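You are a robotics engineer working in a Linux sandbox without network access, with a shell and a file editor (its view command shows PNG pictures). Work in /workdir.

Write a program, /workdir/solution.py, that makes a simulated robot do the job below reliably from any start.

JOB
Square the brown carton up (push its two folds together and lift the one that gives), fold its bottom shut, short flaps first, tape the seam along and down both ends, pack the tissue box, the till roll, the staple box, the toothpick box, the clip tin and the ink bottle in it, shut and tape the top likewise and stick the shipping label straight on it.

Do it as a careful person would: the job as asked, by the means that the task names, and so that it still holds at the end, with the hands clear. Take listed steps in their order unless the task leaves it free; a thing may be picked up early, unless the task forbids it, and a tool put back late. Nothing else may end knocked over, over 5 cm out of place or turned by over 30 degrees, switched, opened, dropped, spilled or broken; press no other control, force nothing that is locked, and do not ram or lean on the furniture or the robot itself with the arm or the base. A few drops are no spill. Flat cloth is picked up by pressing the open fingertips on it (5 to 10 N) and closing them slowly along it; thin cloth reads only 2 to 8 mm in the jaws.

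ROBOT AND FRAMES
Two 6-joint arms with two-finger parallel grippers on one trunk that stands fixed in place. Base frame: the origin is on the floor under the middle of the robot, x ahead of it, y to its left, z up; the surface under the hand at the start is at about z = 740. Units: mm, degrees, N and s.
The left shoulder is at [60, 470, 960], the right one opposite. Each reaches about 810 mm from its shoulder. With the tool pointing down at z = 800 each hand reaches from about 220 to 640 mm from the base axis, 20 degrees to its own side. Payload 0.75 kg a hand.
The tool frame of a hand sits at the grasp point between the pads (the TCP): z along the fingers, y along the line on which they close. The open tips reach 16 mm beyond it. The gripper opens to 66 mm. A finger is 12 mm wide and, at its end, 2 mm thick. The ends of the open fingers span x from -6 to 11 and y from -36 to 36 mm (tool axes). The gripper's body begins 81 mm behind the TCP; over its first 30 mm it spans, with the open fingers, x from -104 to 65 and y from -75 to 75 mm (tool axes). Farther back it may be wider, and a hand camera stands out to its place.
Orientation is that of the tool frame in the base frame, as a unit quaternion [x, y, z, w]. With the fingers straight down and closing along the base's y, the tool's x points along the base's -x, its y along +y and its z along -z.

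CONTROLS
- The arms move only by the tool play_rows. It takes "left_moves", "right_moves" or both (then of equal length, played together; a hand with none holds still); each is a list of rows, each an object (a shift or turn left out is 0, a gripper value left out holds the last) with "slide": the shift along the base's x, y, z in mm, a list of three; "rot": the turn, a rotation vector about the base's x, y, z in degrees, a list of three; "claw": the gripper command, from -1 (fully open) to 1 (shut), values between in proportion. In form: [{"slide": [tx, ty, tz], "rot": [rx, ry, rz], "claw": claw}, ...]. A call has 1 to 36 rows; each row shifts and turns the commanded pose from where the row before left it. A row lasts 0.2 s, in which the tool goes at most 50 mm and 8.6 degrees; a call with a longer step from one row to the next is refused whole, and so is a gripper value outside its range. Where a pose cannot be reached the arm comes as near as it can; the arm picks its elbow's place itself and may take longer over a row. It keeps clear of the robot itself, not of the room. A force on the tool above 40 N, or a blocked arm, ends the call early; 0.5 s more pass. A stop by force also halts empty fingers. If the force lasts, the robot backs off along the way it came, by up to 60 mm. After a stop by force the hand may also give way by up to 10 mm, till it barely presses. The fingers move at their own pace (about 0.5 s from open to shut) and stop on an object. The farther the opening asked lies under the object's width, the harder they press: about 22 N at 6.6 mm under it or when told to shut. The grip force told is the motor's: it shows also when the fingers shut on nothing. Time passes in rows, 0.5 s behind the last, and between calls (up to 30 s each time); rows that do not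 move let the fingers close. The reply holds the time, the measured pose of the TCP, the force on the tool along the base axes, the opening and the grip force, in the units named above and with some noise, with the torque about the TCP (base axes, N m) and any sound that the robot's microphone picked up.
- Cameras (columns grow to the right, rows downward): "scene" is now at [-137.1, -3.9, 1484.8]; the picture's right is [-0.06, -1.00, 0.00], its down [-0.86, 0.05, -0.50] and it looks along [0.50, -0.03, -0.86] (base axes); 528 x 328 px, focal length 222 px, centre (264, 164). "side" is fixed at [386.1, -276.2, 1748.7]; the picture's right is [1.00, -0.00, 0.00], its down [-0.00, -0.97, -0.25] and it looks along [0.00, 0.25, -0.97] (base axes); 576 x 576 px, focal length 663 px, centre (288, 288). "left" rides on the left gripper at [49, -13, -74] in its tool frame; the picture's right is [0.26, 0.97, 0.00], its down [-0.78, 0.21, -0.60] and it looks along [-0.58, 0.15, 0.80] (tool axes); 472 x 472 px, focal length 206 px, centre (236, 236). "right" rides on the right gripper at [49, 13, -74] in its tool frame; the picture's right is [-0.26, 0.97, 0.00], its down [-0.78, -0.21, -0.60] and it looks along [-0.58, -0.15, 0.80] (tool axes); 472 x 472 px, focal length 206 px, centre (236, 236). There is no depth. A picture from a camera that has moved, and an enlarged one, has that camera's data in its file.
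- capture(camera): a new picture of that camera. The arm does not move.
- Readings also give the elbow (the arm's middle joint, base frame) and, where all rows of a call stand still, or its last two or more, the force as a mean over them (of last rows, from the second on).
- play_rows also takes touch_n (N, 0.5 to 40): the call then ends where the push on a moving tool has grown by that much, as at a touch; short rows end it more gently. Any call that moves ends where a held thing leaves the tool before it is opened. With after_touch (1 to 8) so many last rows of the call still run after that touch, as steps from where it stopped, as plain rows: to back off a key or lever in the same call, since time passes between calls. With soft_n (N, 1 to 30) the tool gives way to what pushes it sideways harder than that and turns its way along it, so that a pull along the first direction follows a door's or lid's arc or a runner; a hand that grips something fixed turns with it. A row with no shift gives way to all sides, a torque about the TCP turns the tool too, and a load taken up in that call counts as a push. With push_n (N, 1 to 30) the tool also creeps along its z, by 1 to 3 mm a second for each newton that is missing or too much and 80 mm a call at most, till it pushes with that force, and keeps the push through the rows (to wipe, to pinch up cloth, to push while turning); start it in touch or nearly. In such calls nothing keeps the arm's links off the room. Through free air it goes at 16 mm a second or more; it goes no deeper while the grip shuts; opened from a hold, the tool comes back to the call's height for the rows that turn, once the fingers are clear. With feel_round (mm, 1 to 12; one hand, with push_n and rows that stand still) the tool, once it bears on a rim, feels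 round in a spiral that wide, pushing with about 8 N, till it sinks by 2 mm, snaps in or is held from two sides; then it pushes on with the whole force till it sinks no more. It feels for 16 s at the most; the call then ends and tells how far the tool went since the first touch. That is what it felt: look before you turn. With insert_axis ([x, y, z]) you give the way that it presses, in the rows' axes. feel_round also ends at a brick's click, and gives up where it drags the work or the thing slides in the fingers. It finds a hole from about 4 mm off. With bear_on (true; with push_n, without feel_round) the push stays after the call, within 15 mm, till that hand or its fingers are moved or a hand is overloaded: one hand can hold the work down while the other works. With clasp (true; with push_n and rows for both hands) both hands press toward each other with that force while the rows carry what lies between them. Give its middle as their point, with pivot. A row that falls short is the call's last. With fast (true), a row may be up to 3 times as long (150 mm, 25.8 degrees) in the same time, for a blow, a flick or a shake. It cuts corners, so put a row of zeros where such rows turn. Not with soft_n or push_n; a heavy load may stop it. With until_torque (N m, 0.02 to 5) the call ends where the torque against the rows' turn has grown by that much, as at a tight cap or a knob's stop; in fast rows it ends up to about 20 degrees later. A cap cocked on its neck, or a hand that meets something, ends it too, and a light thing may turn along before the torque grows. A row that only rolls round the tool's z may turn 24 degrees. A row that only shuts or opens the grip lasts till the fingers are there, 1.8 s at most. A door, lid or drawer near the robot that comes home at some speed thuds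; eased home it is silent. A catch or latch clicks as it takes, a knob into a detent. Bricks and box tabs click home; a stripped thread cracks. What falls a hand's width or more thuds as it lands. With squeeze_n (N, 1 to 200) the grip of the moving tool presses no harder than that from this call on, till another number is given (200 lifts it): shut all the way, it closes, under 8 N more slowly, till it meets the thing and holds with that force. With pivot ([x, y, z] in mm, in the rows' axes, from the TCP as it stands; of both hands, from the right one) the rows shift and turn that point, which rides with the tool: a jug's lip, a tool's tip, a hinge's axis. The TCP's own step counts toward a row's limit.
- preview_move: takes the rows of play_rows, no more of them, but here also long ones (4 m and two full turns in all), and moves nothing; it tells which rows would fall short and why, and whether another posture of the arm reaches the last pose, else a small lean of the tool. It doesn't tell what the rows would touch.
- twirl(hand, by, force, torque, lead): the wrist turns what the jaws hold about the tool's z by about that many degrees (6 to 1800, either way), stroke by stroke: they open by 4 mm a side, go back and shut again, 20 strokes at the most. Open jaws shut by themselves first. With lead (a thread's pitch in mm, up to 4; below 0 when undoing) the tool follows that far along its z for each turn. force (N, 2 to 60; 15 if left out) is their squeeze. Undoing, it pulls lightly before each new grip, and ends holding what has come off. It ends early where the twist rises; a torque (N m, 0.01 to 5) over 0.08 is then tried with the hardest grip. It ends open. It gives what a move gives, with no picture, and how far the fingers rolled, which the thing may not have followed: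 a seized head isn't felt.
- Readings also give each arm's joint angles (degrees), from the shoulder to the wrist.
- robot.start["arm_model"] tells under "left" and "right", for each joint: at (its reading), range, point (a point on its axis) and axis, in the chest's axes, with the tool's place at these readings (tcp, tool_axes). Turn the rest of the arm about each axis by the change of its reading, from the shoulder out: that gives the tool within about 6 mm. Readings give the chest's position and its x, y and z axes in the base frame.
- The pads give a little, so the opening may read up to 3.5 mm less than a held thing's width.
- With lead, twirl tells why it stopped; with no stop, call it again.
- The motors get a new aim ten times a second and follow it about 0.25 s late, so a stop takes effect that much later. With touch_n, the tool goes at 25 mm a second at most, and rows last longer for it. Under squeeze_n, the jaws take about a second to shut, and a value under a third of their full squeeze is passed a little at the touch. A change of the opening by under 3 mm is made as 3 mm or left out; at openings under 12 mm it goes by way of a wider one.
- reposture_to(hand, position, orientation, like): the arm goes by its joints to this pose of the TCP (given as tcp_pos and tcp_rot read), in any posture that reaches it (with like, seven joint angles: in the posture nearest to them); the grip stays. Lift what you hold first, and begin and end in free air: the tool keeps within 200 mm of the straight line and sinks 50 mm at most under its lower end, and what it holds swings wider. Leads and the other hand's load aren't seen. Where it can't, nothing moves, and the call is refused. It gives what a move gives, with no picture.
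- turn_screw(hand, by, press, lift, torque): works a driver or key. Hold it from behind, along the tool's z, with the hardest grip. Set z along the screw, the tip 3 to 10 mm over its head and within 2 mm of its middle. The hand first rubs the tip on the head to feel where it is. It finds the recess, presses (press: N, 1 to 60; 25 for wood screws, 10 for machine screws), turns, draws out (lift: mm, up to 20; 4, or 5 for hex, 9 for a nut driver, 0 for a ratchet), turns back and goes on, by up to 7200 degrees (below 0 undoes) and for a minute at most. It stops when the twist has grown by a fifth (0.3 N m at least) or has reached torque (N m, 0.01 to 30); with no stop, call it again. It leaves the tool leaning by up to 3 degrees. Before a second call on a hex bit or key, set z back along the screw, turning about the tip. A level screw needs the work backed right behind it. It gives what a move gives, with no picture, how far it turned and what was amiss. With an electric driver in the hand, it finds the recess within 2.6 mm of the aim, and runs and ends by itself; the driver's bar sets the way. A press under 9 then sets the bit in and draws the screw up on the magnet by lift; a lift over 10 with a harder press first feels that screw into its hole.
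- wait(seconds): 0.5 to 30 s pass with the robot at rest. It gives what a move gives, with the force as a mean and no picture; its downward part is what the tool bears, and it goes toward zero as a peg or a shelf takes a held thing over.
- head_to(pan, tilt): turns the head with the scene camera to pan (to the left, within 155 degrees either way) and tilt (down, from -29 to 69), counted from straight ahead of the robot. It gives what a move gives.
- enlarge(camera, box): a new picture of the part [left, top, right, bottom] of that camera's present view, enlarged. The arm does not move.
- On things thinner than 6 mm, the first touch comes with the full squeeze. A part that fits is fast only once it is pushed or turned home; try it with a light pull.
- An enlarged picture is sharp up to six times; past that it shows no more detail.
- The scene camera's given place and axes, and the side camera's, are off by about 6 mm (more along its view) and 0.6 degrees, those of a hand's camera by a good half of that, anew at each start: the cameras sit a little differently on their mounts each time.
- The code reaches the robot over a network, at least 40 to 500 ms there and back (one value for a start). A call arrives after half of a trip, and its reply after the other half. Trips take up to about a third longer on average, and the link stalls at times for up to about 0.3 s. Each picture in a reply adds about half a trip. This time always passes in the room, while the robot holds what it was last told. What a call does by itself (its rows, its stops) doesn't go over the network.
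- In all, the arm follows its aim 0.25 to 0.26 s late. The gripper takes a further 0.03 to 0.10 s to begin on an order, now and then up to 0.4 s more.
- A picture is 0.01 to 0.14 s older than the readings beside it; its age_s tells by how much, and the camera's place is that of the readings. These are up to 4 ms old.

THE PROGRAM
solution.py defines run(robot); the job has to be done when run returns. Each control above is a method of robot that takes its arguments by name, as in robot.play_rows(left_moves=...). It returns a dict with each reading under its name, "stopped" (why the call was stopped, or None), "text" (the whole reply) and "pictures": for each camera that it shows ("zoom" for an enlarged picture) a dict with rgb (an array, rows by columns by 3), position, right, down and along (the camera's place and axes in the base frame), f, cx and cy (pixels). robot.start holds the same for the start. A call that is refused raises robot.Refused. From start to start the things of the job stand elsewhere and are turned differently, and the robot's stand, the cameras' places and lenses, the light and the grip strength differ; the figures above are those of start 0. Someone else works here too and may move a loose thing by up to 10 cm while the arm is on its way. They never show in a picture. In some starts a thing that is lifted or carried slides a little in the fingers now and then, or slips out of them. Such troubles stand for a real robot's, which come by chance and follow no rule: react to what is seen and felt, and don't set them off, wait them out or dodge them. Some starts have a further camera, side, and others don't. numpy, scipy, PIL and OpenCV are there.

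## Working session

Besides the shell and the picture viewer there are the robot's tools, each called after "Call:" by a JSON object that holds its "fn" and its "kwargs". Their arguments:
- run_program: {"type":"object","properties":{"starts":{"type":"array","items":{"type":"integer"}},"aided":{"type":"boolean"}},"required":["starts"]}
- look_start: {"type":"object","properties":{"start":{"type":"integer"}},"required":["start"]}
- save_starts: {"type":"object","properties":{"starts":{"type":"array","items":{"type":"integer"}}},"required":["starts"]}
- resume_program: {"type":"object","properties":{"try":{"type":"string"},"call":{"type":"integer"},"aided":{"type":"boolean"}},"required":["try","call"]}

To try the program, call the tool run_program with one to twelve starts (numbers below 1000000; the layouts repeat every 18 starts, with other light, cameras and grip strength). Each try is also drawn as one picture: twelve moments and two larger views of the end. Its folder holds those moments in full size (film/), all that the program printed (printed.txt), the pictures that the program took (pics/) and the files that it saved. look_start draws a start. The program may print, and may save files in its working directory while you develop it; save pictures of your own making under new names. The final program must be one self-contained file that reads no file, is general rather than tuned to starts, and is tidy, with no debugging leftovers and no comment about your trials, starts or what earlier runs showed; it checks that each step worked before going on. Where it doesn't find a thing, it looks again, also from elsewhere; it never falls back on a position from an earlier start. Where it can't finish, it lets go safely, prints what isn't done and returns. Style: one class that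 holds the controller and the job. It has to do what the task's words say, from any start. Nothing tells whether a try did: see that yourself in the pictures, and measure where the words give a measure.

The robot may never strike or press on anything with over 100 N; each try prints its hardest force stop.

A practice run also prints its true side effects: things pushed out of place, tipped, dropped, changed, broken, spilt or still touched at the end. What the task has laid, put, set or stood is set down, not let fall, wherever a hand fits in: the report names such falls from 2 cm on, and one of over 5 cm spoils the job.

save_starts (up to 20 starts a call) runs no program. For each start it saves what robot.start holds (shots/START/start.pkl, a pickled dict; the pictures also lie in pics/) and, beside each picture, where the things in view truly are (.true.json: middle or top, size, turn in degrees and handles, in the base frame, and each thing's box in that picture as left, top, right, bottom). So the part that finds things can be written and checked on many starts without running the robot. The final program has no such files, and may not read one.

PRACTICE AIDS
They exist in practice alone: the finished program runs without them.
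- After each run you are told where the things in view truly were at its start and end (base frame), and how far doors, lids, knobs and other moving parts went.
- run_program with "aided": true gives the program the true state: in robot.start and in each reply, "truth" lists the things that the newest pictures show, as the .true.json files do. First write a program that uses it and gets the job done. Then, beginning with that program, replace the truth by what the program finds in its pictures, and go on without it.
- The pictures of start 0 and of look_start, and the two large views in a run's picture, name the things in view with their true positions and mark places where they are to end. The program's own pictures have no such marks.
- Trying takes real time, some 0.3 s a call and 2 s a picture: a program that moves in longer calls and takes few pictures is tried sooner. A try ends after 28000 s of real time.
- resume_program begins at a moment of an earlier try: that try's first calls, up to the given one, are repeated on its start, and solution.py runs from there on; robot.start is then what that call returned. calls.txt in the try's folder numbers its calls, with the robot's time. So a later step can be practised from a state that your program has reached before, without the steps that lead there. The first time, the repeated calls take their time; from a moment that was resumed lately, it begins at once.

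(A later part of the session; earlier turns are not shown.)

View /workdir/out/m.png

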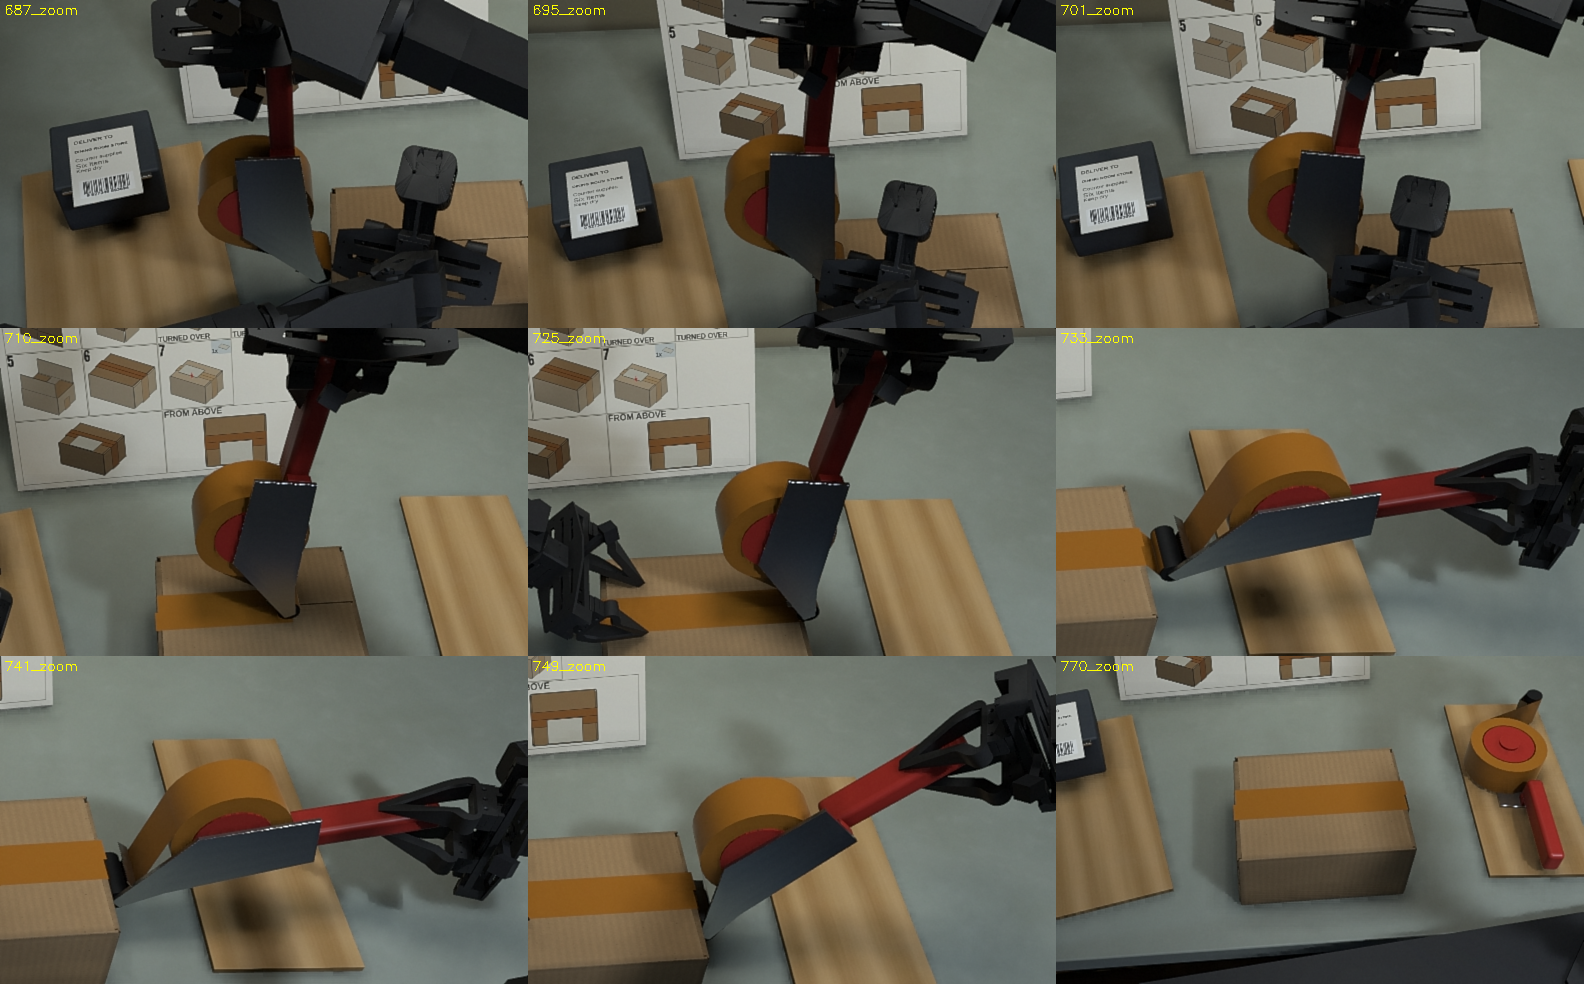

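```bash
cd /workdir && wc -l src/*.py && cat src/1_math.py src/2_shapes.py
```

```text
  201 src/1_math.py
  174 src/2_shapes.py
  290 src/2_sight.py
  255 src/3_motion.py
  185 src/4_look.py
  172 src/5_square.py
   97 src/6_fold.py
  163 src/7_tape.py
  132 src/8_pack.py
  179 src/dev.py
 1848 total
import math
from collections import namedtuple
from contextlib import suppress
from itertools import cycle, product

import cv2
import numpy as np
from scipy.ndimage import gaussian_filter1d, grey_dilation, maximum_filter1d
from scipy.optimize import least_squares
from scipy.spatial.distance import cdist
from scipy.spatial.transform import Rotation

HANDS = ("left", "right")
TABLE, MAT, FEED = 740.0, 748.0, 823.0
TIP = 16.0


def vec(*v):
    return np.array(v, float)


X, Y, Z = np.eye(3)
TOE, HEEL = vec(-6, 0, TIP), vec(6, 0, TIP)


def norm(v):
    return float(np.linalg.norm(v))


def unit(v):
    return np.asarray(v, float) / np.linalg.norm(v)


def cos(a):
    return math.cos(math.radians(a))


def sin(a):
    return math.sin(math.radians(a))


def heading(v):
    return math.degrees(math.atan2(v[1], v[0]))


def wrap(a, period=360.0):
    return (a + period / 2) % period - period / 2


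def turn(v):
    """Rotation matrix of a rotation vector in degrees."""
    return cv2.Rodrigues(np.radians(np.asarray(v, float)))[0]


def turn_of(R):
    return np.degrees(Rotation.from_matrix(R).as_rotvec())


def Rx(a):
    c, s = cos(a), sin(a)
    return np.array([[1, 0, 0], [0, c, -s], [0, s, c]])


def Ry(a):
    c, s = cos(a), sin(a)
    return np.array([[c, 0, s], [0, 1, 0], [-s, 0, c]])


def Rz(a):
    c, s = cos(a), sin(a)
    return np.array([[c, -s, 0], [s, c, 0], [0, 0, 1]])


def axes(z, y):
    """The frame with this z axis whose y axis is nearest to y."""
    z = unit(z)
    y = unit(y - z * (y @ z))
    return np.column_stack([np.cross(y, z), y, z])


def leaning(toward, tilt, y):
    """Tool axes that point down and, by the tilt, along a level direction."""
    return axes(toward * sin(tilt) - Z * cos(tilt), y)


def tip_at(p, R, point=(0, 0, TIP)):
    """The tool pose that has a point of the tool at p."""
    return p - R @ point, R


def moved(pose, by):
    return pose[0] + by, pose[1]


def backed(pose, by):
    return moved(pose, -by * pose[1][:, 2])


# Arm kinematics. A posture is the six moving joints in degrees.

UPPER = math.hypot(60, 300)
UPPER_BEND = math.degrees(math.atan2(60, 300))
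FORE = 300.0
PALM = 199.7
JOINT_RANGE = np.array([[-175, 175], [-104, 70], [2, 178], [-175, 175], [-105, 126], [-175, 175]], float)
PARK = vec(-15, -17, 108, 0, 89, 0)
JOINT_FRICTION = vec(0.22, 0.55, 0.42, 0.3, 0.14, 0.28)
JOINT_STIFFNESS = vec(70, 215, 190, 25, 70, 10) * 1000 * math.pi / 180


def side(hand):
    return 1 if hand == "right" else -1


def shoulder(hand):
    return vec(60, -470 * side(hand), 960)


def chain(hand, q, foot=np.eye(3)):
    """Elbow, wrist, TCP and tool axes of a posture; foot is the tilt of the arm's mount."""
    g = side(hand)
    waist = foot @ Rz(g * q[0])
    elbow = shoulder(hand) + waist @ Ry(q[1]) @ vec(60, 0, 300)
    fore = waist @ Ry(q[1] + q[2] - 90)
    wrist = elbow + fore[:, 0] * FORE
    R = fore @ Rx(g * q[3]) @ Ry(q[4]) @ Rx(g * q[5]) @ Ry(90)
    return elbow, wrist, wrist + R[:, 2] * PALM, R


def inverse(hand, p, R, near=None, foot=np.eye(3)):
    """The posture for a tool pose (the one nearest to near), or None out of reach."""
    g = side(hand)
    d, R = (p - R[:, 2] * PALM - shoulder(hand)) @ foot, foot.T @ R
    span = norm(d)
    if not 20 < span < UPPER + FORE - 0.5:
        return None
    lift = math.degrees(math.acos((UPPER ** 2 + span ** 2 - FORE ** 2) / (2 * UPPER * span)))
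    bend = 180 - math.degrees(math.acos((UPPER ** 2 + FORE ** 2 - span ** 2) / (2 * UPPER * FORE)))
    q1 = math.degrees(math.atan2(math.hypot(d[0], d[1]), d[2])) - lift - UPPER_BEND
    q2 = bend + UPPER_BEND
    M = (Rz(heading(d)) @ Ry(q1 + q2 - 90)).T @ R @ Ry(-90)
    q = vec(g * heading(d), q1, q2, g * heading((-M[2, 0], M[1, 0])),
            math.degrees(math.acos(max(-1, min(1, M[0, 0])))), g * heading((M[0, 2], M[0, 1])))
    if near is None:
        return q
    both = [q, q * (1, 1, 1, 1, -1, 1) + (0, 0, 0, 180, 0, 180)]
    return min((near + wrap(c - near) for c in both), key=lambda c: np.abs(c - near).sum())


def margin(q):
    """Degrees that are left to the nearest joint limit."""
    return -99.0 if q is None else float(min((q - JOINT_RANGE[:, 0]).min(), (JOINT_RANGE[:, 1] - q).min()))


def sag(hand, q):
    """How far the soft joints give under the arm's own weight."""
    elbow, wrist, tcp, _ = chain(hand, q)
    out = Rz(side(hand) * q[0])[:, 0]
    e, w, t = ((p - shoulder(hand)) @ out for p in (elbow, wrist, tcp))
    return vec(0, (e + 1.2 * w + 0.8 * t) * 0.95e-3, (1.2 * (w - e) + 0.8 * (t - e)) * 0.92e-3, 0, 0, 0)


def wind_up(hand, q, force, point):
    """How far the joints' commands must lead for a point of the tool to exert a force."""
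    g = side(hand)
    elbow, wrist, tcp, R = chain(hand, q)
    across = Rz(g * q[0])[:, 1]
    fore = unit(wrist - elbow)
    pivots = np.array([shoulder(hand), shoulder(hand), elbow, wrist, wrist, wrist])
    spins = np.array([g * Z, across, across, g * fore, turn(g * q[3] * fore) @ across, g * R[:, 2]])
    return np.cross(spins, tcp + R @ point - pivots) @ force / JOINT_STIFFNESS


def slack(q):
    """Degrees that are left to a joint limit, a stretched or folded elbow or a straight wrist."""
    return -99.0 if q is None else min(margin(q), q[2] - 24, 168 - q[2], q[4] - 8)


def hand_balls(hand, opening):
    """Balls that fill the gripper, in the tool's axes; the first FINGER_BALLS fill the fingers' ends."""
    finger = ((3.5, 2, 12, 3), (6.5, 5, 0, 4.5), (9.5, 9, -14, 6.5), (12.5, 13.5, -30, 9), (16, 18, -50, 12),
              (14, 18, -68, 12))
    return np.array([(i * x, j * (opening / 2 + y), z, r) for x, y, z, r in finger for i in (-1, 1) for j in (-1, 1)]
                    + [(x, y, -87, 13) for x in (-7, 7) for y in range(-63, 64, 21)]
                    + [(-12, 0, -116, 24), (-52, 0, -116, 18), (-90, 0, -120, 29), (50, 13 * side(hand), -80, 14),
                       (35, 13 * side(hand), -95, 10), (0, 0, -150, 31), (0, 0, -180, 33), (0, 0, -205, 33)])


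FINGER_BALLS = 16


def arm_balls(hand, q, foot, tool):
    """The balls of a tool, and of the arm that holds it, in the base frame."""
    elbow, wrist, tcp, R = chain(hand, q, foot)
    part = np.linspace(0.15, 1, 7)[:, None]
    middles = np.vstack([tcp + tool[:, :3] @ R.T, wrist + (elbow - wrist) * part,
                         shoulder(hand) + (elbow - shoulder(hand)) * part[1::2]])
    return np.column_stack([middles, np.r_[tool[:, 3], [34] * 7, [45] * 3]])


Trouble, NoWay, Moved = RuntimeError, NotImplementedError, InterruptedError


# Shapes. A block is (axes, middle, half sizes); balls are rows of x, y, z, radius.

LONG, SHORT, FLAP, BOARD = 105.0, 80.0, 80.0, 3.5
HINGE = (50.5, 47.0, 50.5, 47.0)
FRONT, RIGHT, BACK, LEFT = range(4)


Box = namedtuple("Box", "middle R corner upper lower", defaults=(90.0, (0, 0, 0, 0), (0, 0, 0, 0)))


def panels(box):
    """The carton's blocks: wall, upper flap and lower flap of each side. Flaps count inward."""
    a, b = X * LONG, Rz(box.corner)[:, 0] * SHORT
    blocks = []
    for k, (at, along) in enumerate(((-b, a), (a, b), (b, -a), (-a, -b))):
        S, half = box.R @ Rz(heading(along)), norm(along)
        at = box.middle + box.R @ at - S[:, 1] * BOARD / 2
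        blocks.append((S, at, vec(half, BOARD / 2, HINGE[k])))
        for end, fold in ((1, box.upper[k]), (-1, box.lower[k])):
            F = S @ Rx(-end * fold)
            blocks.append((F, at + end * (S[:, 2] * HINGE[k] + F[:, 2] * FLAP / 2), vec(half - 3, BOARD / 2, FLAP / 2)))
    return blocks


def lying(x, y, yaw, corner=2.0):
    """The carton lying on its front wall, whose middle is at x, y."""
    R = Rz(yaw) @ Rx(90)
    return Box(vec(x, y, TABLE + BOARD) + R @ Rz(corner)[:, 0] * SHORT, R, corner)


def upright(x, y, yaw, corner=90.0):
    return Box(vec(x, y, TABLE + HINGE[FRONT] + FLAP), Rz(yaw), corner)


def measures(box):
    return vec(*box.middle[:2], heading(box.R[:, 0]), box.corner, *box.upper)


def remeasured(box, x, y, yaw, corner, *upper):
    """The carton in the same attitude with other measures."""
    z = TABLE + BOARD + SHORT * sin(corner) if lies(box) else box.middle[2]
    return Box(vec(x, y, z), Rz(yaw - heading(box.R[:, 0])) @ box.R, corner, upper, box.lower)


def lies(box):
    return box.R[2, 2] < 0.7


def flat_carton(*place):
    return panels(lying(*place))


def on_flap(box, k, along, out, fold=None):
    """A point in an upper flap at some fold, and the flap's axes: along the hinge, inward, outward."""
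    F, middle, _ = panels(box if fold is None else box._replace(upper=(fold,) * 4))[3 * k + 1]
    return middle + F @ (along, 0, out - FLAP / 2), F


def pinching(box, k, along, out, slant, flip, fold=None):
    """The tool pose that has an upper flap between the fingertips; the tool slants along the hinge."""
    p, F = on_flap(box, k, along, out, fold)
    return tip_at(p, F @ leaning(X, slant, flip * Y))


def standing(x, y, yaw, size, foot=TABLE):
    return Rz(yaw), vec(x, y, foot + size[2] / 2), vec(*size) / 2


def round_thing(x, y, radius, height, foot):
    return [standing(x, y, yaw, (1.92 * radius, 0.8 * radius, height), foot) for yaw in (0, 45, 90, 135)]


# Goods in the order of packing: colour, size, width and depth of the grip, berth in the carton, and what is under it.
Good = namedtuple("Good", "colour size width depth berth on", defaults=(None,))
GOODS = {"staple box": Good("yellow", (64, 38, 26), 38, 14, (-51, -28, 223)),
         "toothpick box": Good("blue", (60, 34, 30), 34, 15, (-51, -28, 223), "staple box"),
         "tissue box": Good("green", (70, 46, 40), 46, 16, (54, 28, 47)),
         "clip tin": Good("red", (48, 48, 28), 48, 15, (54, 28, 47), "tissue box"),
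         "till roll": Good("white", (45, 45, 57), 45, 16, (-61, 39, 133)),
         "ink bottle": Good("ink", (32, 32, 63), 18, 11, (5, -49, 257))}
STOWING_TILT = 28


def is_round(name):
    return GOODS[name].size[0] == GOODS[name].size[1]


def good_blocks(name, x, y, yaw, foot):
    size = GOODS[name].size
    return round_thing(x, y, size[0] / 2, size[2], foot) if is_round(name) else [standing(x, y, yaw, size, foot)]


def good_balls(name, x, y, yaw, foot):
    a, b, c = GOODS[name].size
    r = min(b, c) / 2
    return carried(np.array([(i * (a / 2 - r), j * (b / 2 - r), r, r + 2) for i in (-1, 1) for j in (-1, 1)]),
                   vec(x, y, foot), Rz(yaw))


def taking(name, x, y, yaw, foot, tilt):
    """The tool pose that has one of the goods between the fingertips."""
    return tip_at(vec(x, y, foot + GOODS[name].size[2] - GOODS[name].depth), Rz(yaw) @ leaning(X, tilt, Y))


# The tape gun's axes: x toward its nose, y against the way it tapes, z away from the side on which it lies.
GRIP, ROLLER, REEL, NOSE = vec(-90, -17, 0), vec(141.5, -50, 0), vec(38, 8.8, 0), vec(153.5, -50, -29)
GUN_MIDDLE, GUN_WEIGHT = vec(20, -8, 0), 4.0
GUN_BALLS = np.array([(*(REEL + Rz(a)[:, 0] * 30), 29) for a in range(0, 360, 45)] + [(x, -17, 0, 14) for x in (-140, -40)]
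                     + [(x, y, z, 12) for x, y in (ROLLER[:2], (118, -28), (105, -45)) for z in (-17, 0, 17)])

# The gun's way past the hand that holds the seam: the roller's place along and over the carton's top, the gun's
# lean, and how far it keeps behind the seam. Taping: the roller's place, the gun's lean, and its push ahead and down.
PASSING = ((140, 60, 12, 45), (30, 50, 12, 45), (-50, 42, 12, 45), (-138, 30, 12, 25), (-142, -10, 8, 10), (-138, -46, 3, 0))
UP_THE_END = ((-128, -44, 3, 0, 0), *((-120.5, up, 3, 3, 0) for up in (-44, -44, -44, -24, -4)))
OVER_THE_EDGE = ((-124, -2, 3, 0, 0), (-118, 14, 5, 0, 0), (-90, 18, 7, 0, 0))
ONTO_THE_SEAM = ((-89, 12, 8, 0, 3), (-85, 12, 8, 0, 7), (-70, 12, 8, 0, 7), (-52, 12, 8, 0, 7))
ALONG_THE_SEAM = tuple((along, 12, 8, 0, 7) for along in (-27, -2, 23, 48, 73, 94))
ROUND_THE_EDGE = ((96, 14, 8, 0, 0), (106, 26, 25, 0, 0), (122, 22, 55, 0, 0), (136, 6, 74, 0, 0), (134, -14, 80, 0, 0))
DOWN_THE_END = ((120.5, -14, 80, -1.5, 0), *((120.5, up, 80, -4, 0) for up in (-14, -25, -36, -47)))


def gun_blocks(p, R):
    parts = [standing(-87, -17, 0, (130, 22, 32), -16), *round_thing(*REEL[:2], 55, 54, -29),
             *round_thing(*ROLLER[:2], 12, 54, -29), standing(112, -32, 0, (36, 30, 54), -29)]
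    return [(R @ S, p + R @ middle, half) for S, middle, half in parts]


def holding_gun(p, R, angle, back=0.0, high=0.0):
    """The tool pose that holds the gun at p, R by its handle, with the fingers at an angle to it."""
    return tip_at(p + R @ (GRIP + (-back, 0, 7 + high)), R @ axes(vec(cos(angle), 0, -sin(angle)), Y), (0, 0, 3))


def border(a, b):
    """Points along the border of a rectangle with these half sides."""
    return np.array([(x, y) for x in np.linspace(-a, a, 2 + int(a / 8)) for y in np.linspace(-b, b, 2 + int(b / 8))
                     if abs(x) == a or abs(y) == b])


def carried(balls, p, R):
    return np.column_stack([p + balls[:, :3] @ R.T, balls[:, 3]])


# Squaring up: the corner's angle, how far the front wall is lifted, the hands' tilts, and their push.
SQUARING = ((2, 0, 26, 33, 0), (7, 0, 26, 33, 15), (16, 0, 26, 32, 13), (28, 0, 26, 30, 7), (42, 0, 26, 28, 4),
            (55, 0, 26, 26, 3), (60, 5, 27, 25, 2), (70, 12, 30, 25, 2), (80, 20, 35, 25, 2), (90, 26, 42, 25, 2),
            (100, 30, 48, 25, 2), (110, 34, 52, 26, 2), (120, 42, 54, 30, 2), (130, 53, 56, 40, 2),
            (135, 57, 58, 45, 2))
EASING = ((130, 53, 56, 40, 1), (120, 42, 54, 30, 1), (110, 32, 52, 25, 0.7), (100, 20, 48, 25, 0.7),
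          (92, 8, 44, 25, 0.5), (85, 3, 42, 25, 0))
# Standing it up: how far it is rolled, and the part of its way that it has gone.
STANDING = ((0, 0), (15, 0.1), (30, 0.25), (45, 0.45), (60, 0.7), (75, 0.9), (90, 1))


def at_folds(place, corner, lift, left_tilt, right_tilt, off=0.0):
    """The tool poses that have the fingertips at the two folds of the lying carton."""
    u, v, _ = Rz(place[2]).T
    foot = vec(*place[:2], TABLE + BOARD) + u * LONG - v * 20
    left = foot - u * (2 * LONG * cos(lift) + off) + Z * 2 * LONG * sin(lift)
    right = foot + u * (2 * SHORT * cos(corner - lift) + off) + Z * 2 * SHORT * sin(corner - lift)
    return {"left": tip_at(left, leaning(u, left_tilt, v), TOE), "right": tip_at(right, leaning(-u, right_tilt, -v), TOE)}


def gaps(balls, blocks):
    """The distance from each ball to the nearest block."""
    R, middle, half = map(np.array, zip(*blocks))
    local = (balls[:, :3] @ np.concatenate(R, 1)).reshape(len(balls), -1, 3) - np.einsum("bi,bij->bj", middle, R)
    out = np.abs(local) - half
    return (np.linalg.norm(np.maximum(out, 0), axis=2) + np.minimum(out.max(2), 0)).min(1) - balls[:, 3]


def apart(a, b):
    return (cdist(a[:, :3], b[:, :3]) - a[:, 3:] - b[:, 3]).min()
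```

```bash
cd /workdir && cat src/2_sight.py
```

```text
# Solids, as the cameras see them. A solid is a convex prism: the corners of its lower and of its upper face.

def prism(polygon, low, high):
    return np.array([[(x, y, z) for x, y in polygon] for z in (low, high)], float)


def slab(x, y, length, width, low, high):
    return prism(vec(x, y) + np.array([(1, 1), (-1, 1), (-1, -1), (1, -1)]) * (length / 2, width / 2), low, high)


def drum(x, y, radius, low, high):
    turns = np.linspace(0, 360, 12 + int(radius / 2), endpoint=False)
    return prism([(x + radius * cos(a), y + radius * sin(a)) for a in turns], low, high)


def solids_of(blocks):
    return [middle + slab(0, 0, 2, 2, -1, 1) * half @ R.T for R, middle, half in blocks]


def posed(solids, p, R):
    return [p + solid @ R.T for solid in solids]


GUN = [slab(-86, -17.4, 127.5, 20, -14.5, 14.5), drum(*REEL[:2], 53.7, -24, 24), drum(*REEL[:2], 38, 0, 24.4),
       drum(*ROLLER[:2], 12, -27, 27), prism([(-38, -33), (151, -52), (70, 21.3), (-38, 23.7)], -29, -27)]
LABEL, FEEDER = slab(0, 0, 76, 114, 0, 0.5), slab(0, 30.5, 118.5, 107.5, -75, -2)


def at_place(solids, x, y, yaw, foot):
    return posed(solids, vec(x, y, foot), Rz(yaw))


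def good_solids(name):
    a, b, c = GOODS[name].size
    if GOODS[name].width < b:
        return [drum(0, 0, a / 2, 0, 39), drum(0, 0, GOODS[name].width / 2, 50, c)]
    return [drum(0, 0, a / 2, 0, c) if is_round(name) else slab(0, 0, a, b, 0, c)]


def first_hit(solids, origin, directions):
    """The multiple of each direction at which its ray meets a solid, and the normal there."""
    nearest, facing = np.full(len(directions), 1e9), np.zeros((len(directions), 3))
    for low, high in solids:
        up = high[0] - low[0]
        normals = np.vstack([np.cross(np.roll(low, -1, 0) - low, up), up, -up])
        normals /= np.linalg.norm(normals, axis=1, keepdims=True)
        slope = normals @ directions.T + 1e-12
        reach = ((np.vstack([low, high[0], low[0]]) - origin) * normals).sum(1)[:, None] / slope
        enter, leave = np.where(slope < 0, reach, 0), np.where(slope > 0, reach, 1e9).min(0)
        hit = (enter.max(0) < np.minimum(leave, nearest)) & (enter.max(0) > 0)
        nearest[hit], facing[hit] = enter[:, hit].max(0), normals[enter[:, hit].argmax(0)]
    return nearest, facing


def edge_marks(solids, step):
    """Marks along the solids' edges: the numbers of an edge's two corners and the part of the way between them."""
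    ends, first = [], 0
    for n in (solid.shape[1] for solid in solids):
        ends += [(first + a, first + b) for i in range(n) for a, b in ((i, (i + 1) % n), (n + i, n + (i + 1) % n), (i, n + i))]
        first += 2 * n
    lengths = np.linalg.norm(np.diff(np.vstack([solid.reshape(-1, 3) for solid in solids])[ends], axis=1)[:, 0], axis=1)
    return np.array([(a, b, (k + 0.5) / count) for (a, b), count in zip(ends, np.ceil((lengths - 3.6) / step))
                     for k in range(int(count))])


def placed(solids, marks, on=0.0):
    a, b = np.vstack([solid.reshape(-1, 3) for solid in solids])[marks[:, :2].T.astype(int)]
    return a + (b - a) * (marks[:, 2:] + on)


# Pictures. A view is a picture with its camera's place p and axes R (right, down, along).

View = namedtuple("View", "rgb p R f centre")


def balance(picture):
    """The gains that make the table grey in a camera's pictures."""
    pixels = np.asarray(picture["rgb"], float).reshape(-1, 3)
    grey = pixels[(np.ptp(pixels, axis=1) < 0.22 * pixels.max(1)) & (pixels.max(1) > 70)]
    grey = np.median(grey / grey.mean(1, keepdims=True), 0) if len(grey) > 999 else np.ones(3)
    return 1 / grey


def view_of(picture, gains=1):
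    R = Rotation.from_matrix(np.column_stack([picture[k] for k in ("right", "down", "along")])).as_matrix()
    rgb = cv2.GaussianBlur(np.float32(np.asarray(picture["rgb"]) * gains), (0, 0), 0.6)
    return View(rgb, vec(*picture["position"]), R, picture["f"], vec(picture["cx"], picture["cy"]) - 0.5)


def nudged(view, by):
    return view._replace(p=view.p + by[:3], R=turn(by[3:]) @ view.R)


def project(view, points):
    d = (points - view.p) @ view.R
    return view.centre + view.f * d[..., :2] / np.maximum(d[..., 2:], 1)


def rays(view, pixels):
    return np.concatenate([(pixels - view.centre) / view.f, np.ones_like(pixels[..., :1])], -1) @ view.R.T


def on_level(view, pixels, z):
    d = rays(view, pixels)
    return view.p + d * (z - view.p[2]) / d[..., 2:]


def shown(view, pixels, border=3):
    return ((pixels > border) & (pixels < np.array(view.rgb.shape[1::-1]) - 1 - border)).all(-1)


def sample(image, pixels):
    """The image's values at an array of pixels; 0 outside."""
    grid = np.clip(pixels, -9, 9999).astype(np.float32).reshape(-1, pixels.shape[-2], 2)
    return cv2.remap(image, grid, None, cv2.INTER_LINEAR).reshape(pixels.shape[:-1] + image.shape[2:])


def level_grid(middle, reach, z, step):
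    """The points of a level square, with x along the rows and y along the columns."""
    run = np.arange(-reach, reach + step / 2, step)
    return np.stack(np.broadcast_arrays(middle[0] + run[:, None], middle[1] + run, z), -1)


def warmth(rgb):
    """About 0.18 on card and wood, about 0 on grey."""
    return (rgb[..., 0] - rgb[..., 2]) / (rgb.sum(-1) + 25)


def seen_edges(view, solids, step, clutter=((), ())):
    """The marks on the edges that a view shows, their outward normals in the picture, and which are on the outline.

    The clutter is the solids and the balls that may hide them."""
    marks = edge_marks(solids, step)
    at, depth = project(view, placed(solids, marks)), (placed(solids, marks) - view.p) @ view.R[:, 2]
    along = project(view, placed(solids, marks, 0.01)) - at + 1e-9
    normal = along[:, ::-1] * (-1, 1) / np.linalg.norm(along, axis=1, keepdims=True)
    (a, face_a), (b, face_b) = (first_hit(solids, view.p, rays(view, at + k * normal)) for k in (0.01, -0.01))
    normal[a < b] *= -1
    keep = shown(view, at) & (np.minimum(a, b) > depth - 1.5) & ((np.abs(a - b) > 2.5) | ((face_a * face_b).sum(1) < 0.8))
    keep &= first_hit(clutter[0], view.p, rays(view, at))[0] > depth - 6
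    if len(clutter[1]):
        far = (clutter[1][:, :3] - view.p) @ view.R[:, 2]
        behind = cdist(at, project(view, clutter[1][:, :3])) < view.f * (clutter[1][:, 3] + 4) / far
        keep &= ~(behind & (far < depth[:, None]) & (far > 25)).any(1)
    return marks[keep], normal[keep], np.maximum(a, b)[keep] > 1e8


# Colours: the hue and how far it may be off, and the least and most saturation and brightness.
COLOURS = {"card": (26, 10, 0.22, 0.64, 0.15, 9), "grey": (0, 360, -1, 0.07, 0.35, 1.3), "white": (0, 360, -1, 0.16, 1.2, 9),
           "tape": (30, 12, 0.66, 2, 0.3, 9), "red": (0, 14, 0.5, 2, 0.2, 9), "yellow": (47, 10, 0.45, 2, 0.2, 9),
           "green": (155, 35, 0.1, 2, 0.3, 9), "blue": (212, 10, 0.18, 2, 0.4, 9), "ink": (232, 10, 0.45, 2, 0.2, 9)}


def likeness(view, colour, *ground):
    """How much each pixel has of a colour, from 0 to 1, less what it has of the colours of the ground."""
    h, s, v = cv2.split(cv2.cvtColor(view.rgb, cv2.COLOR_RGB2HSV))
    v = v / max(30, np.percentile(v[::4, ::4], 65))

    def share(hue, off, pale, deep, dark, bright):
        within = [(off - np.abs(wrap(h - hue))) / 6, (s - pale) / 0.08, (deep - s) / 0.08, (v - dark) / 0.2, (bright - v) / 0.2]
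        return np.clip(np.min(within, 0) + 0.5, 0, 1)

    return np.float32(share(*COLOURS[colour]) - sum(share(*COLOURS[other]) for other in ground))


def edge_profiles(view, at, normal, run, tint):
    """How sharp an edge runs across each normal at each distance, from 0 to 1; less where the tint is not inside it."""
    sideways = normal[:, ::-1] * (-1, 1)
    lines = at[:, None] + run[:, None] * normal[:, None]
    strips = np.array([sample(view.rgb, lines + k * sideways[:, None]) for k in (-1.5, 0, 1.5)])
    across = np.linalg.norm(gaussian_filter1d(strips.mean(0), 1.2, axis=1, order=1), axis=2) * 2
    along = np.linalg.norm(strips[0] - strips[2], axis=2) / 3
    sharp = np.maximum(0, across - along) / (gaussian_filter1d(strips[1].mean(2), 6, axis=1) + 30)
    peaks = (across == maximum_filter1d(across, 3, axis=1)) * shown(view, lines) * sharp / (sharp + 0.03)
    inside = 1 if tint is None else sample(tint, lines - 2.5 * normal[:, None])
    return peaks * (0.8 + 0.2 * inside) + np.minimum(inside, 0) * (0.2 + 0.5 * peaks)


def fit(view, shape, guess, spread, tint=None, clutter=((), ())):
    """The numbers near a guess for which a shape's edges lie on the picture's, and how well, from 0 to 1."""
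    x, spread, dice = np.array(guess, float), np.array(spread, float), np.random.default_rng(0)
    step = max(4, np.ptp(np.hstack(shape(x)), axis=(0, 1)).max() / 22)
    for scale, width in ((1, 4), (0.35, 2.2), (0.12, 1.5)):
        marks, normal, outer = seen_edges(view, shape(x), step, clutter)
        if len(marks) < 20:
            return 0.0, x
        at, weight = project(view, placed(shape(x), marks)), (1 + outer) / ((1 + outer).sum() + 12)
        slopes = np.array([((project(view, placed(shape(x + d), marks)) - at) * normal).sum(1) * 100 for d in np.diag(spread / 100)])
        reach = int(np.clip(2.5 * scale * np.linalg.norm(slopes, axis=0).max(), 6, 60))
        run, tent = np.arange(-reach, reach + 0.1, 0.5), -(np.arange(-8, 9) / 2 / width) ** 2
        profiles = grey_dilation(edge_profiles(view, at, normal, run, tint), structure=tent[None])
        mean, scatter = np.zeros(len(x)), np.eye(len(x)) * scale ** 2
        for count in (1500, 500, 300, 200, 200, 200):
            tries = dice.multivariate_normal(mean, scatter, count)
            cells = np.clip(2 * (tries @ slopes + reach) + 0.5, 0, 4 * reach).astype(int)
            scores = profiles[np.arange(len(at)), cells] @ weight
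            best = tries[np.argsort(0.003 * ((tries + (x - guess) / spread) ** 2).sum(1) - scores)[:24]]
            mean, scatter = best[:8].mean(0), np.cov(best.T) + scatter / 8
        x = x + mean * spread
    return float(scores.max()), x


def spots(view, tint, z):
    """The places on a level at which a view shows much of a tint, the likeliest first."""
    grid = level_grid((450, -150), 600, z, 4)
    amount = cv2.GaussianBlur(sample(np.maximum(tint, 0), project(view, grid)), (0, 0), 3)
    peaks = (amount == cv2.dilate(amount, np.ones((9, 9)))) & (amount > 0.12)
    return grid[peaks][np.argsort(-amount[peaks])]


def card_edges(view, at, normal, reach):
    """Where card gives way to grey along each normal, and whether it does."""
    run = np.arange(-reach - 3, reach + 3.1, 0.5)
    strip = sample(view.rgb, at[:, None] + run[:, None] * normal[:, None])
    warm = warmth(strip)
    fall = -gaussian_filter1d(warm, 1.5, axis=1, order=1)
    i, j = np.arange(len(at)), fall[:, 6:-6].argmax(1) + 6
    found = (warm[i, j - 6] - warm[i, j + 6] > 0.08) & (strip[i, j + 6].mean(1) > 0.3 * strip[i, j - 6].mean(1))
    a, b, c = fall[i, j - 1], fall[i, j], fall[i, j + 1]
    return at + normal * (run[j] + 0.5 * np.clip((a - c) / (2 * (a - 2 * b + c) - 1e-9), -1, 1))[:, None], found


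def register(view, place):
    """The view moved till it sees the flat carton at a place, and that pose's covariance; or None."""
    def outline(view, step):
        marks, normal, outer = seen_edges(view, solids, step)
        outer &= first_hit(solids, view.p, rays(view, project(view, placed(solids, marks)) + 8 * normal))[0] > 1e8
        return placed(solids, marks[outer]), normal[outer]

    solids = solids_of(flat_carton(*place))
    points, normal = outline(view, 16)
    if len(points) < 30:
        return None
    at = project(view, points)
    probes = rays(view, np.array([at - 7 * normal, at + 7 * normal]))
    turns = np.stack(np.meshgrid(*[np.arange(-12, 13, 2.0)] * 3), -1).reshape(-1, 3)
    turned = np.einsum("snj,tji->tsni", probes, Rotation.from_rotvec(np.radians(turns)).as_matrix())
    card = np.clip((warmth(view.rgb) - 0.09) / 0.05, -1, 1) * (view.rgb.mean(2) > 40)
    votes = sample(card, project(view, view.p + turned)).mean(2)
    by = np.r_[0, 0, 0, turns[np.argmax(votes[:, 0] - votes[:, 1])]]
    for reach in (10, 7, 5, 3, 3):
        points, normal = outline(nudged(view, by), 8)
        if len(points) < 50:
            return None
        edge, found = card_edges(view, project(nudged(view, by), points), normal, reach)

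        def misses(x):
            return np.r_[((project(nudged(view, x), points) - edge) * normal).sum(1)[found], x[:3] / 25, x[3:] / 8]

        fit = least_squares(misses, by, loss="cauchy", f_scale=max(0.5, reach / 8))
        by = fit.x
    miss = np.abs(fit.fun[:-6])
    if (miss < 0.7).sum() < 60 or np.median(miss) > 0.3:
        return None
    return nudged(view, by), np.linalg.inv(fit.jac.T @ fit.jac)


def best_match(image, patterns):
    """The pattern that best matches an image somewhere: score, key, and the place of its middle."""
    found = []
    for key, pattern in patterns.items():
        _, score, _, (col, row) = cv2.minMaxLoc(cv2.matchTemplate(image, pattern.astype(np.float32), cv2.TM_CCORR))
        found.append((score, key, (row + len(pattern) // 2, col + len(pattern) // 2)))
    return max(found)


def find_flat_carton(view):
    """The rough place of the flat carton in a view of the table, or None."""
    grid, around = level_grid((480, -150), 560, TABLE + 8, 4), level_grid((0, 0), 256, 0, 4)
    card = np.clip((warmth(sample(view.rgb, project(view, grid))) - 0.09) / 0.05, -1, 1)
    patterns = {}
    for yaw in range(-150, -29, 3):
        out = (np.abs(around @ Rz(yaw))[..., :2] - (185, 130)).max(2)
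        inner, outer = out < 0, (out > 0) & (out < 20)
        patterns[yaw] = inner / inner.sum() - outer / outer.sum()
    score, yaw, cell = best_match(card, patterns)
    return np.r_[(grid[cell] - Rz(yaw)[:, 0] * SHORT)[:2], yaw] if score > 1.1 else None


def table_edge(view, y):
    """How far ahead the table's top begins, or comes into view, at some y."""
    ahead, steps = np.arange(180, 400, 2.0), []
    for slant in range(-10, 11):
        line = vec(0, y, TABLE) + np.outer(np.arange(-350, 350, 5), Rz(slant)[:, 1])
        near, far = (np.log(20 + sample(view.rgb, project(view, line + X * (ahead[:, None, None] + d))).mean(2)) for d in (-4, 4))
        steps.append(np.percentile(far - near, 35, axis=1))
    step = np.max(steps, 0)
    return ahead[(step == maximum_filter1d(step, 5)) & (step >= min(0.12, step.max()))].max()
```

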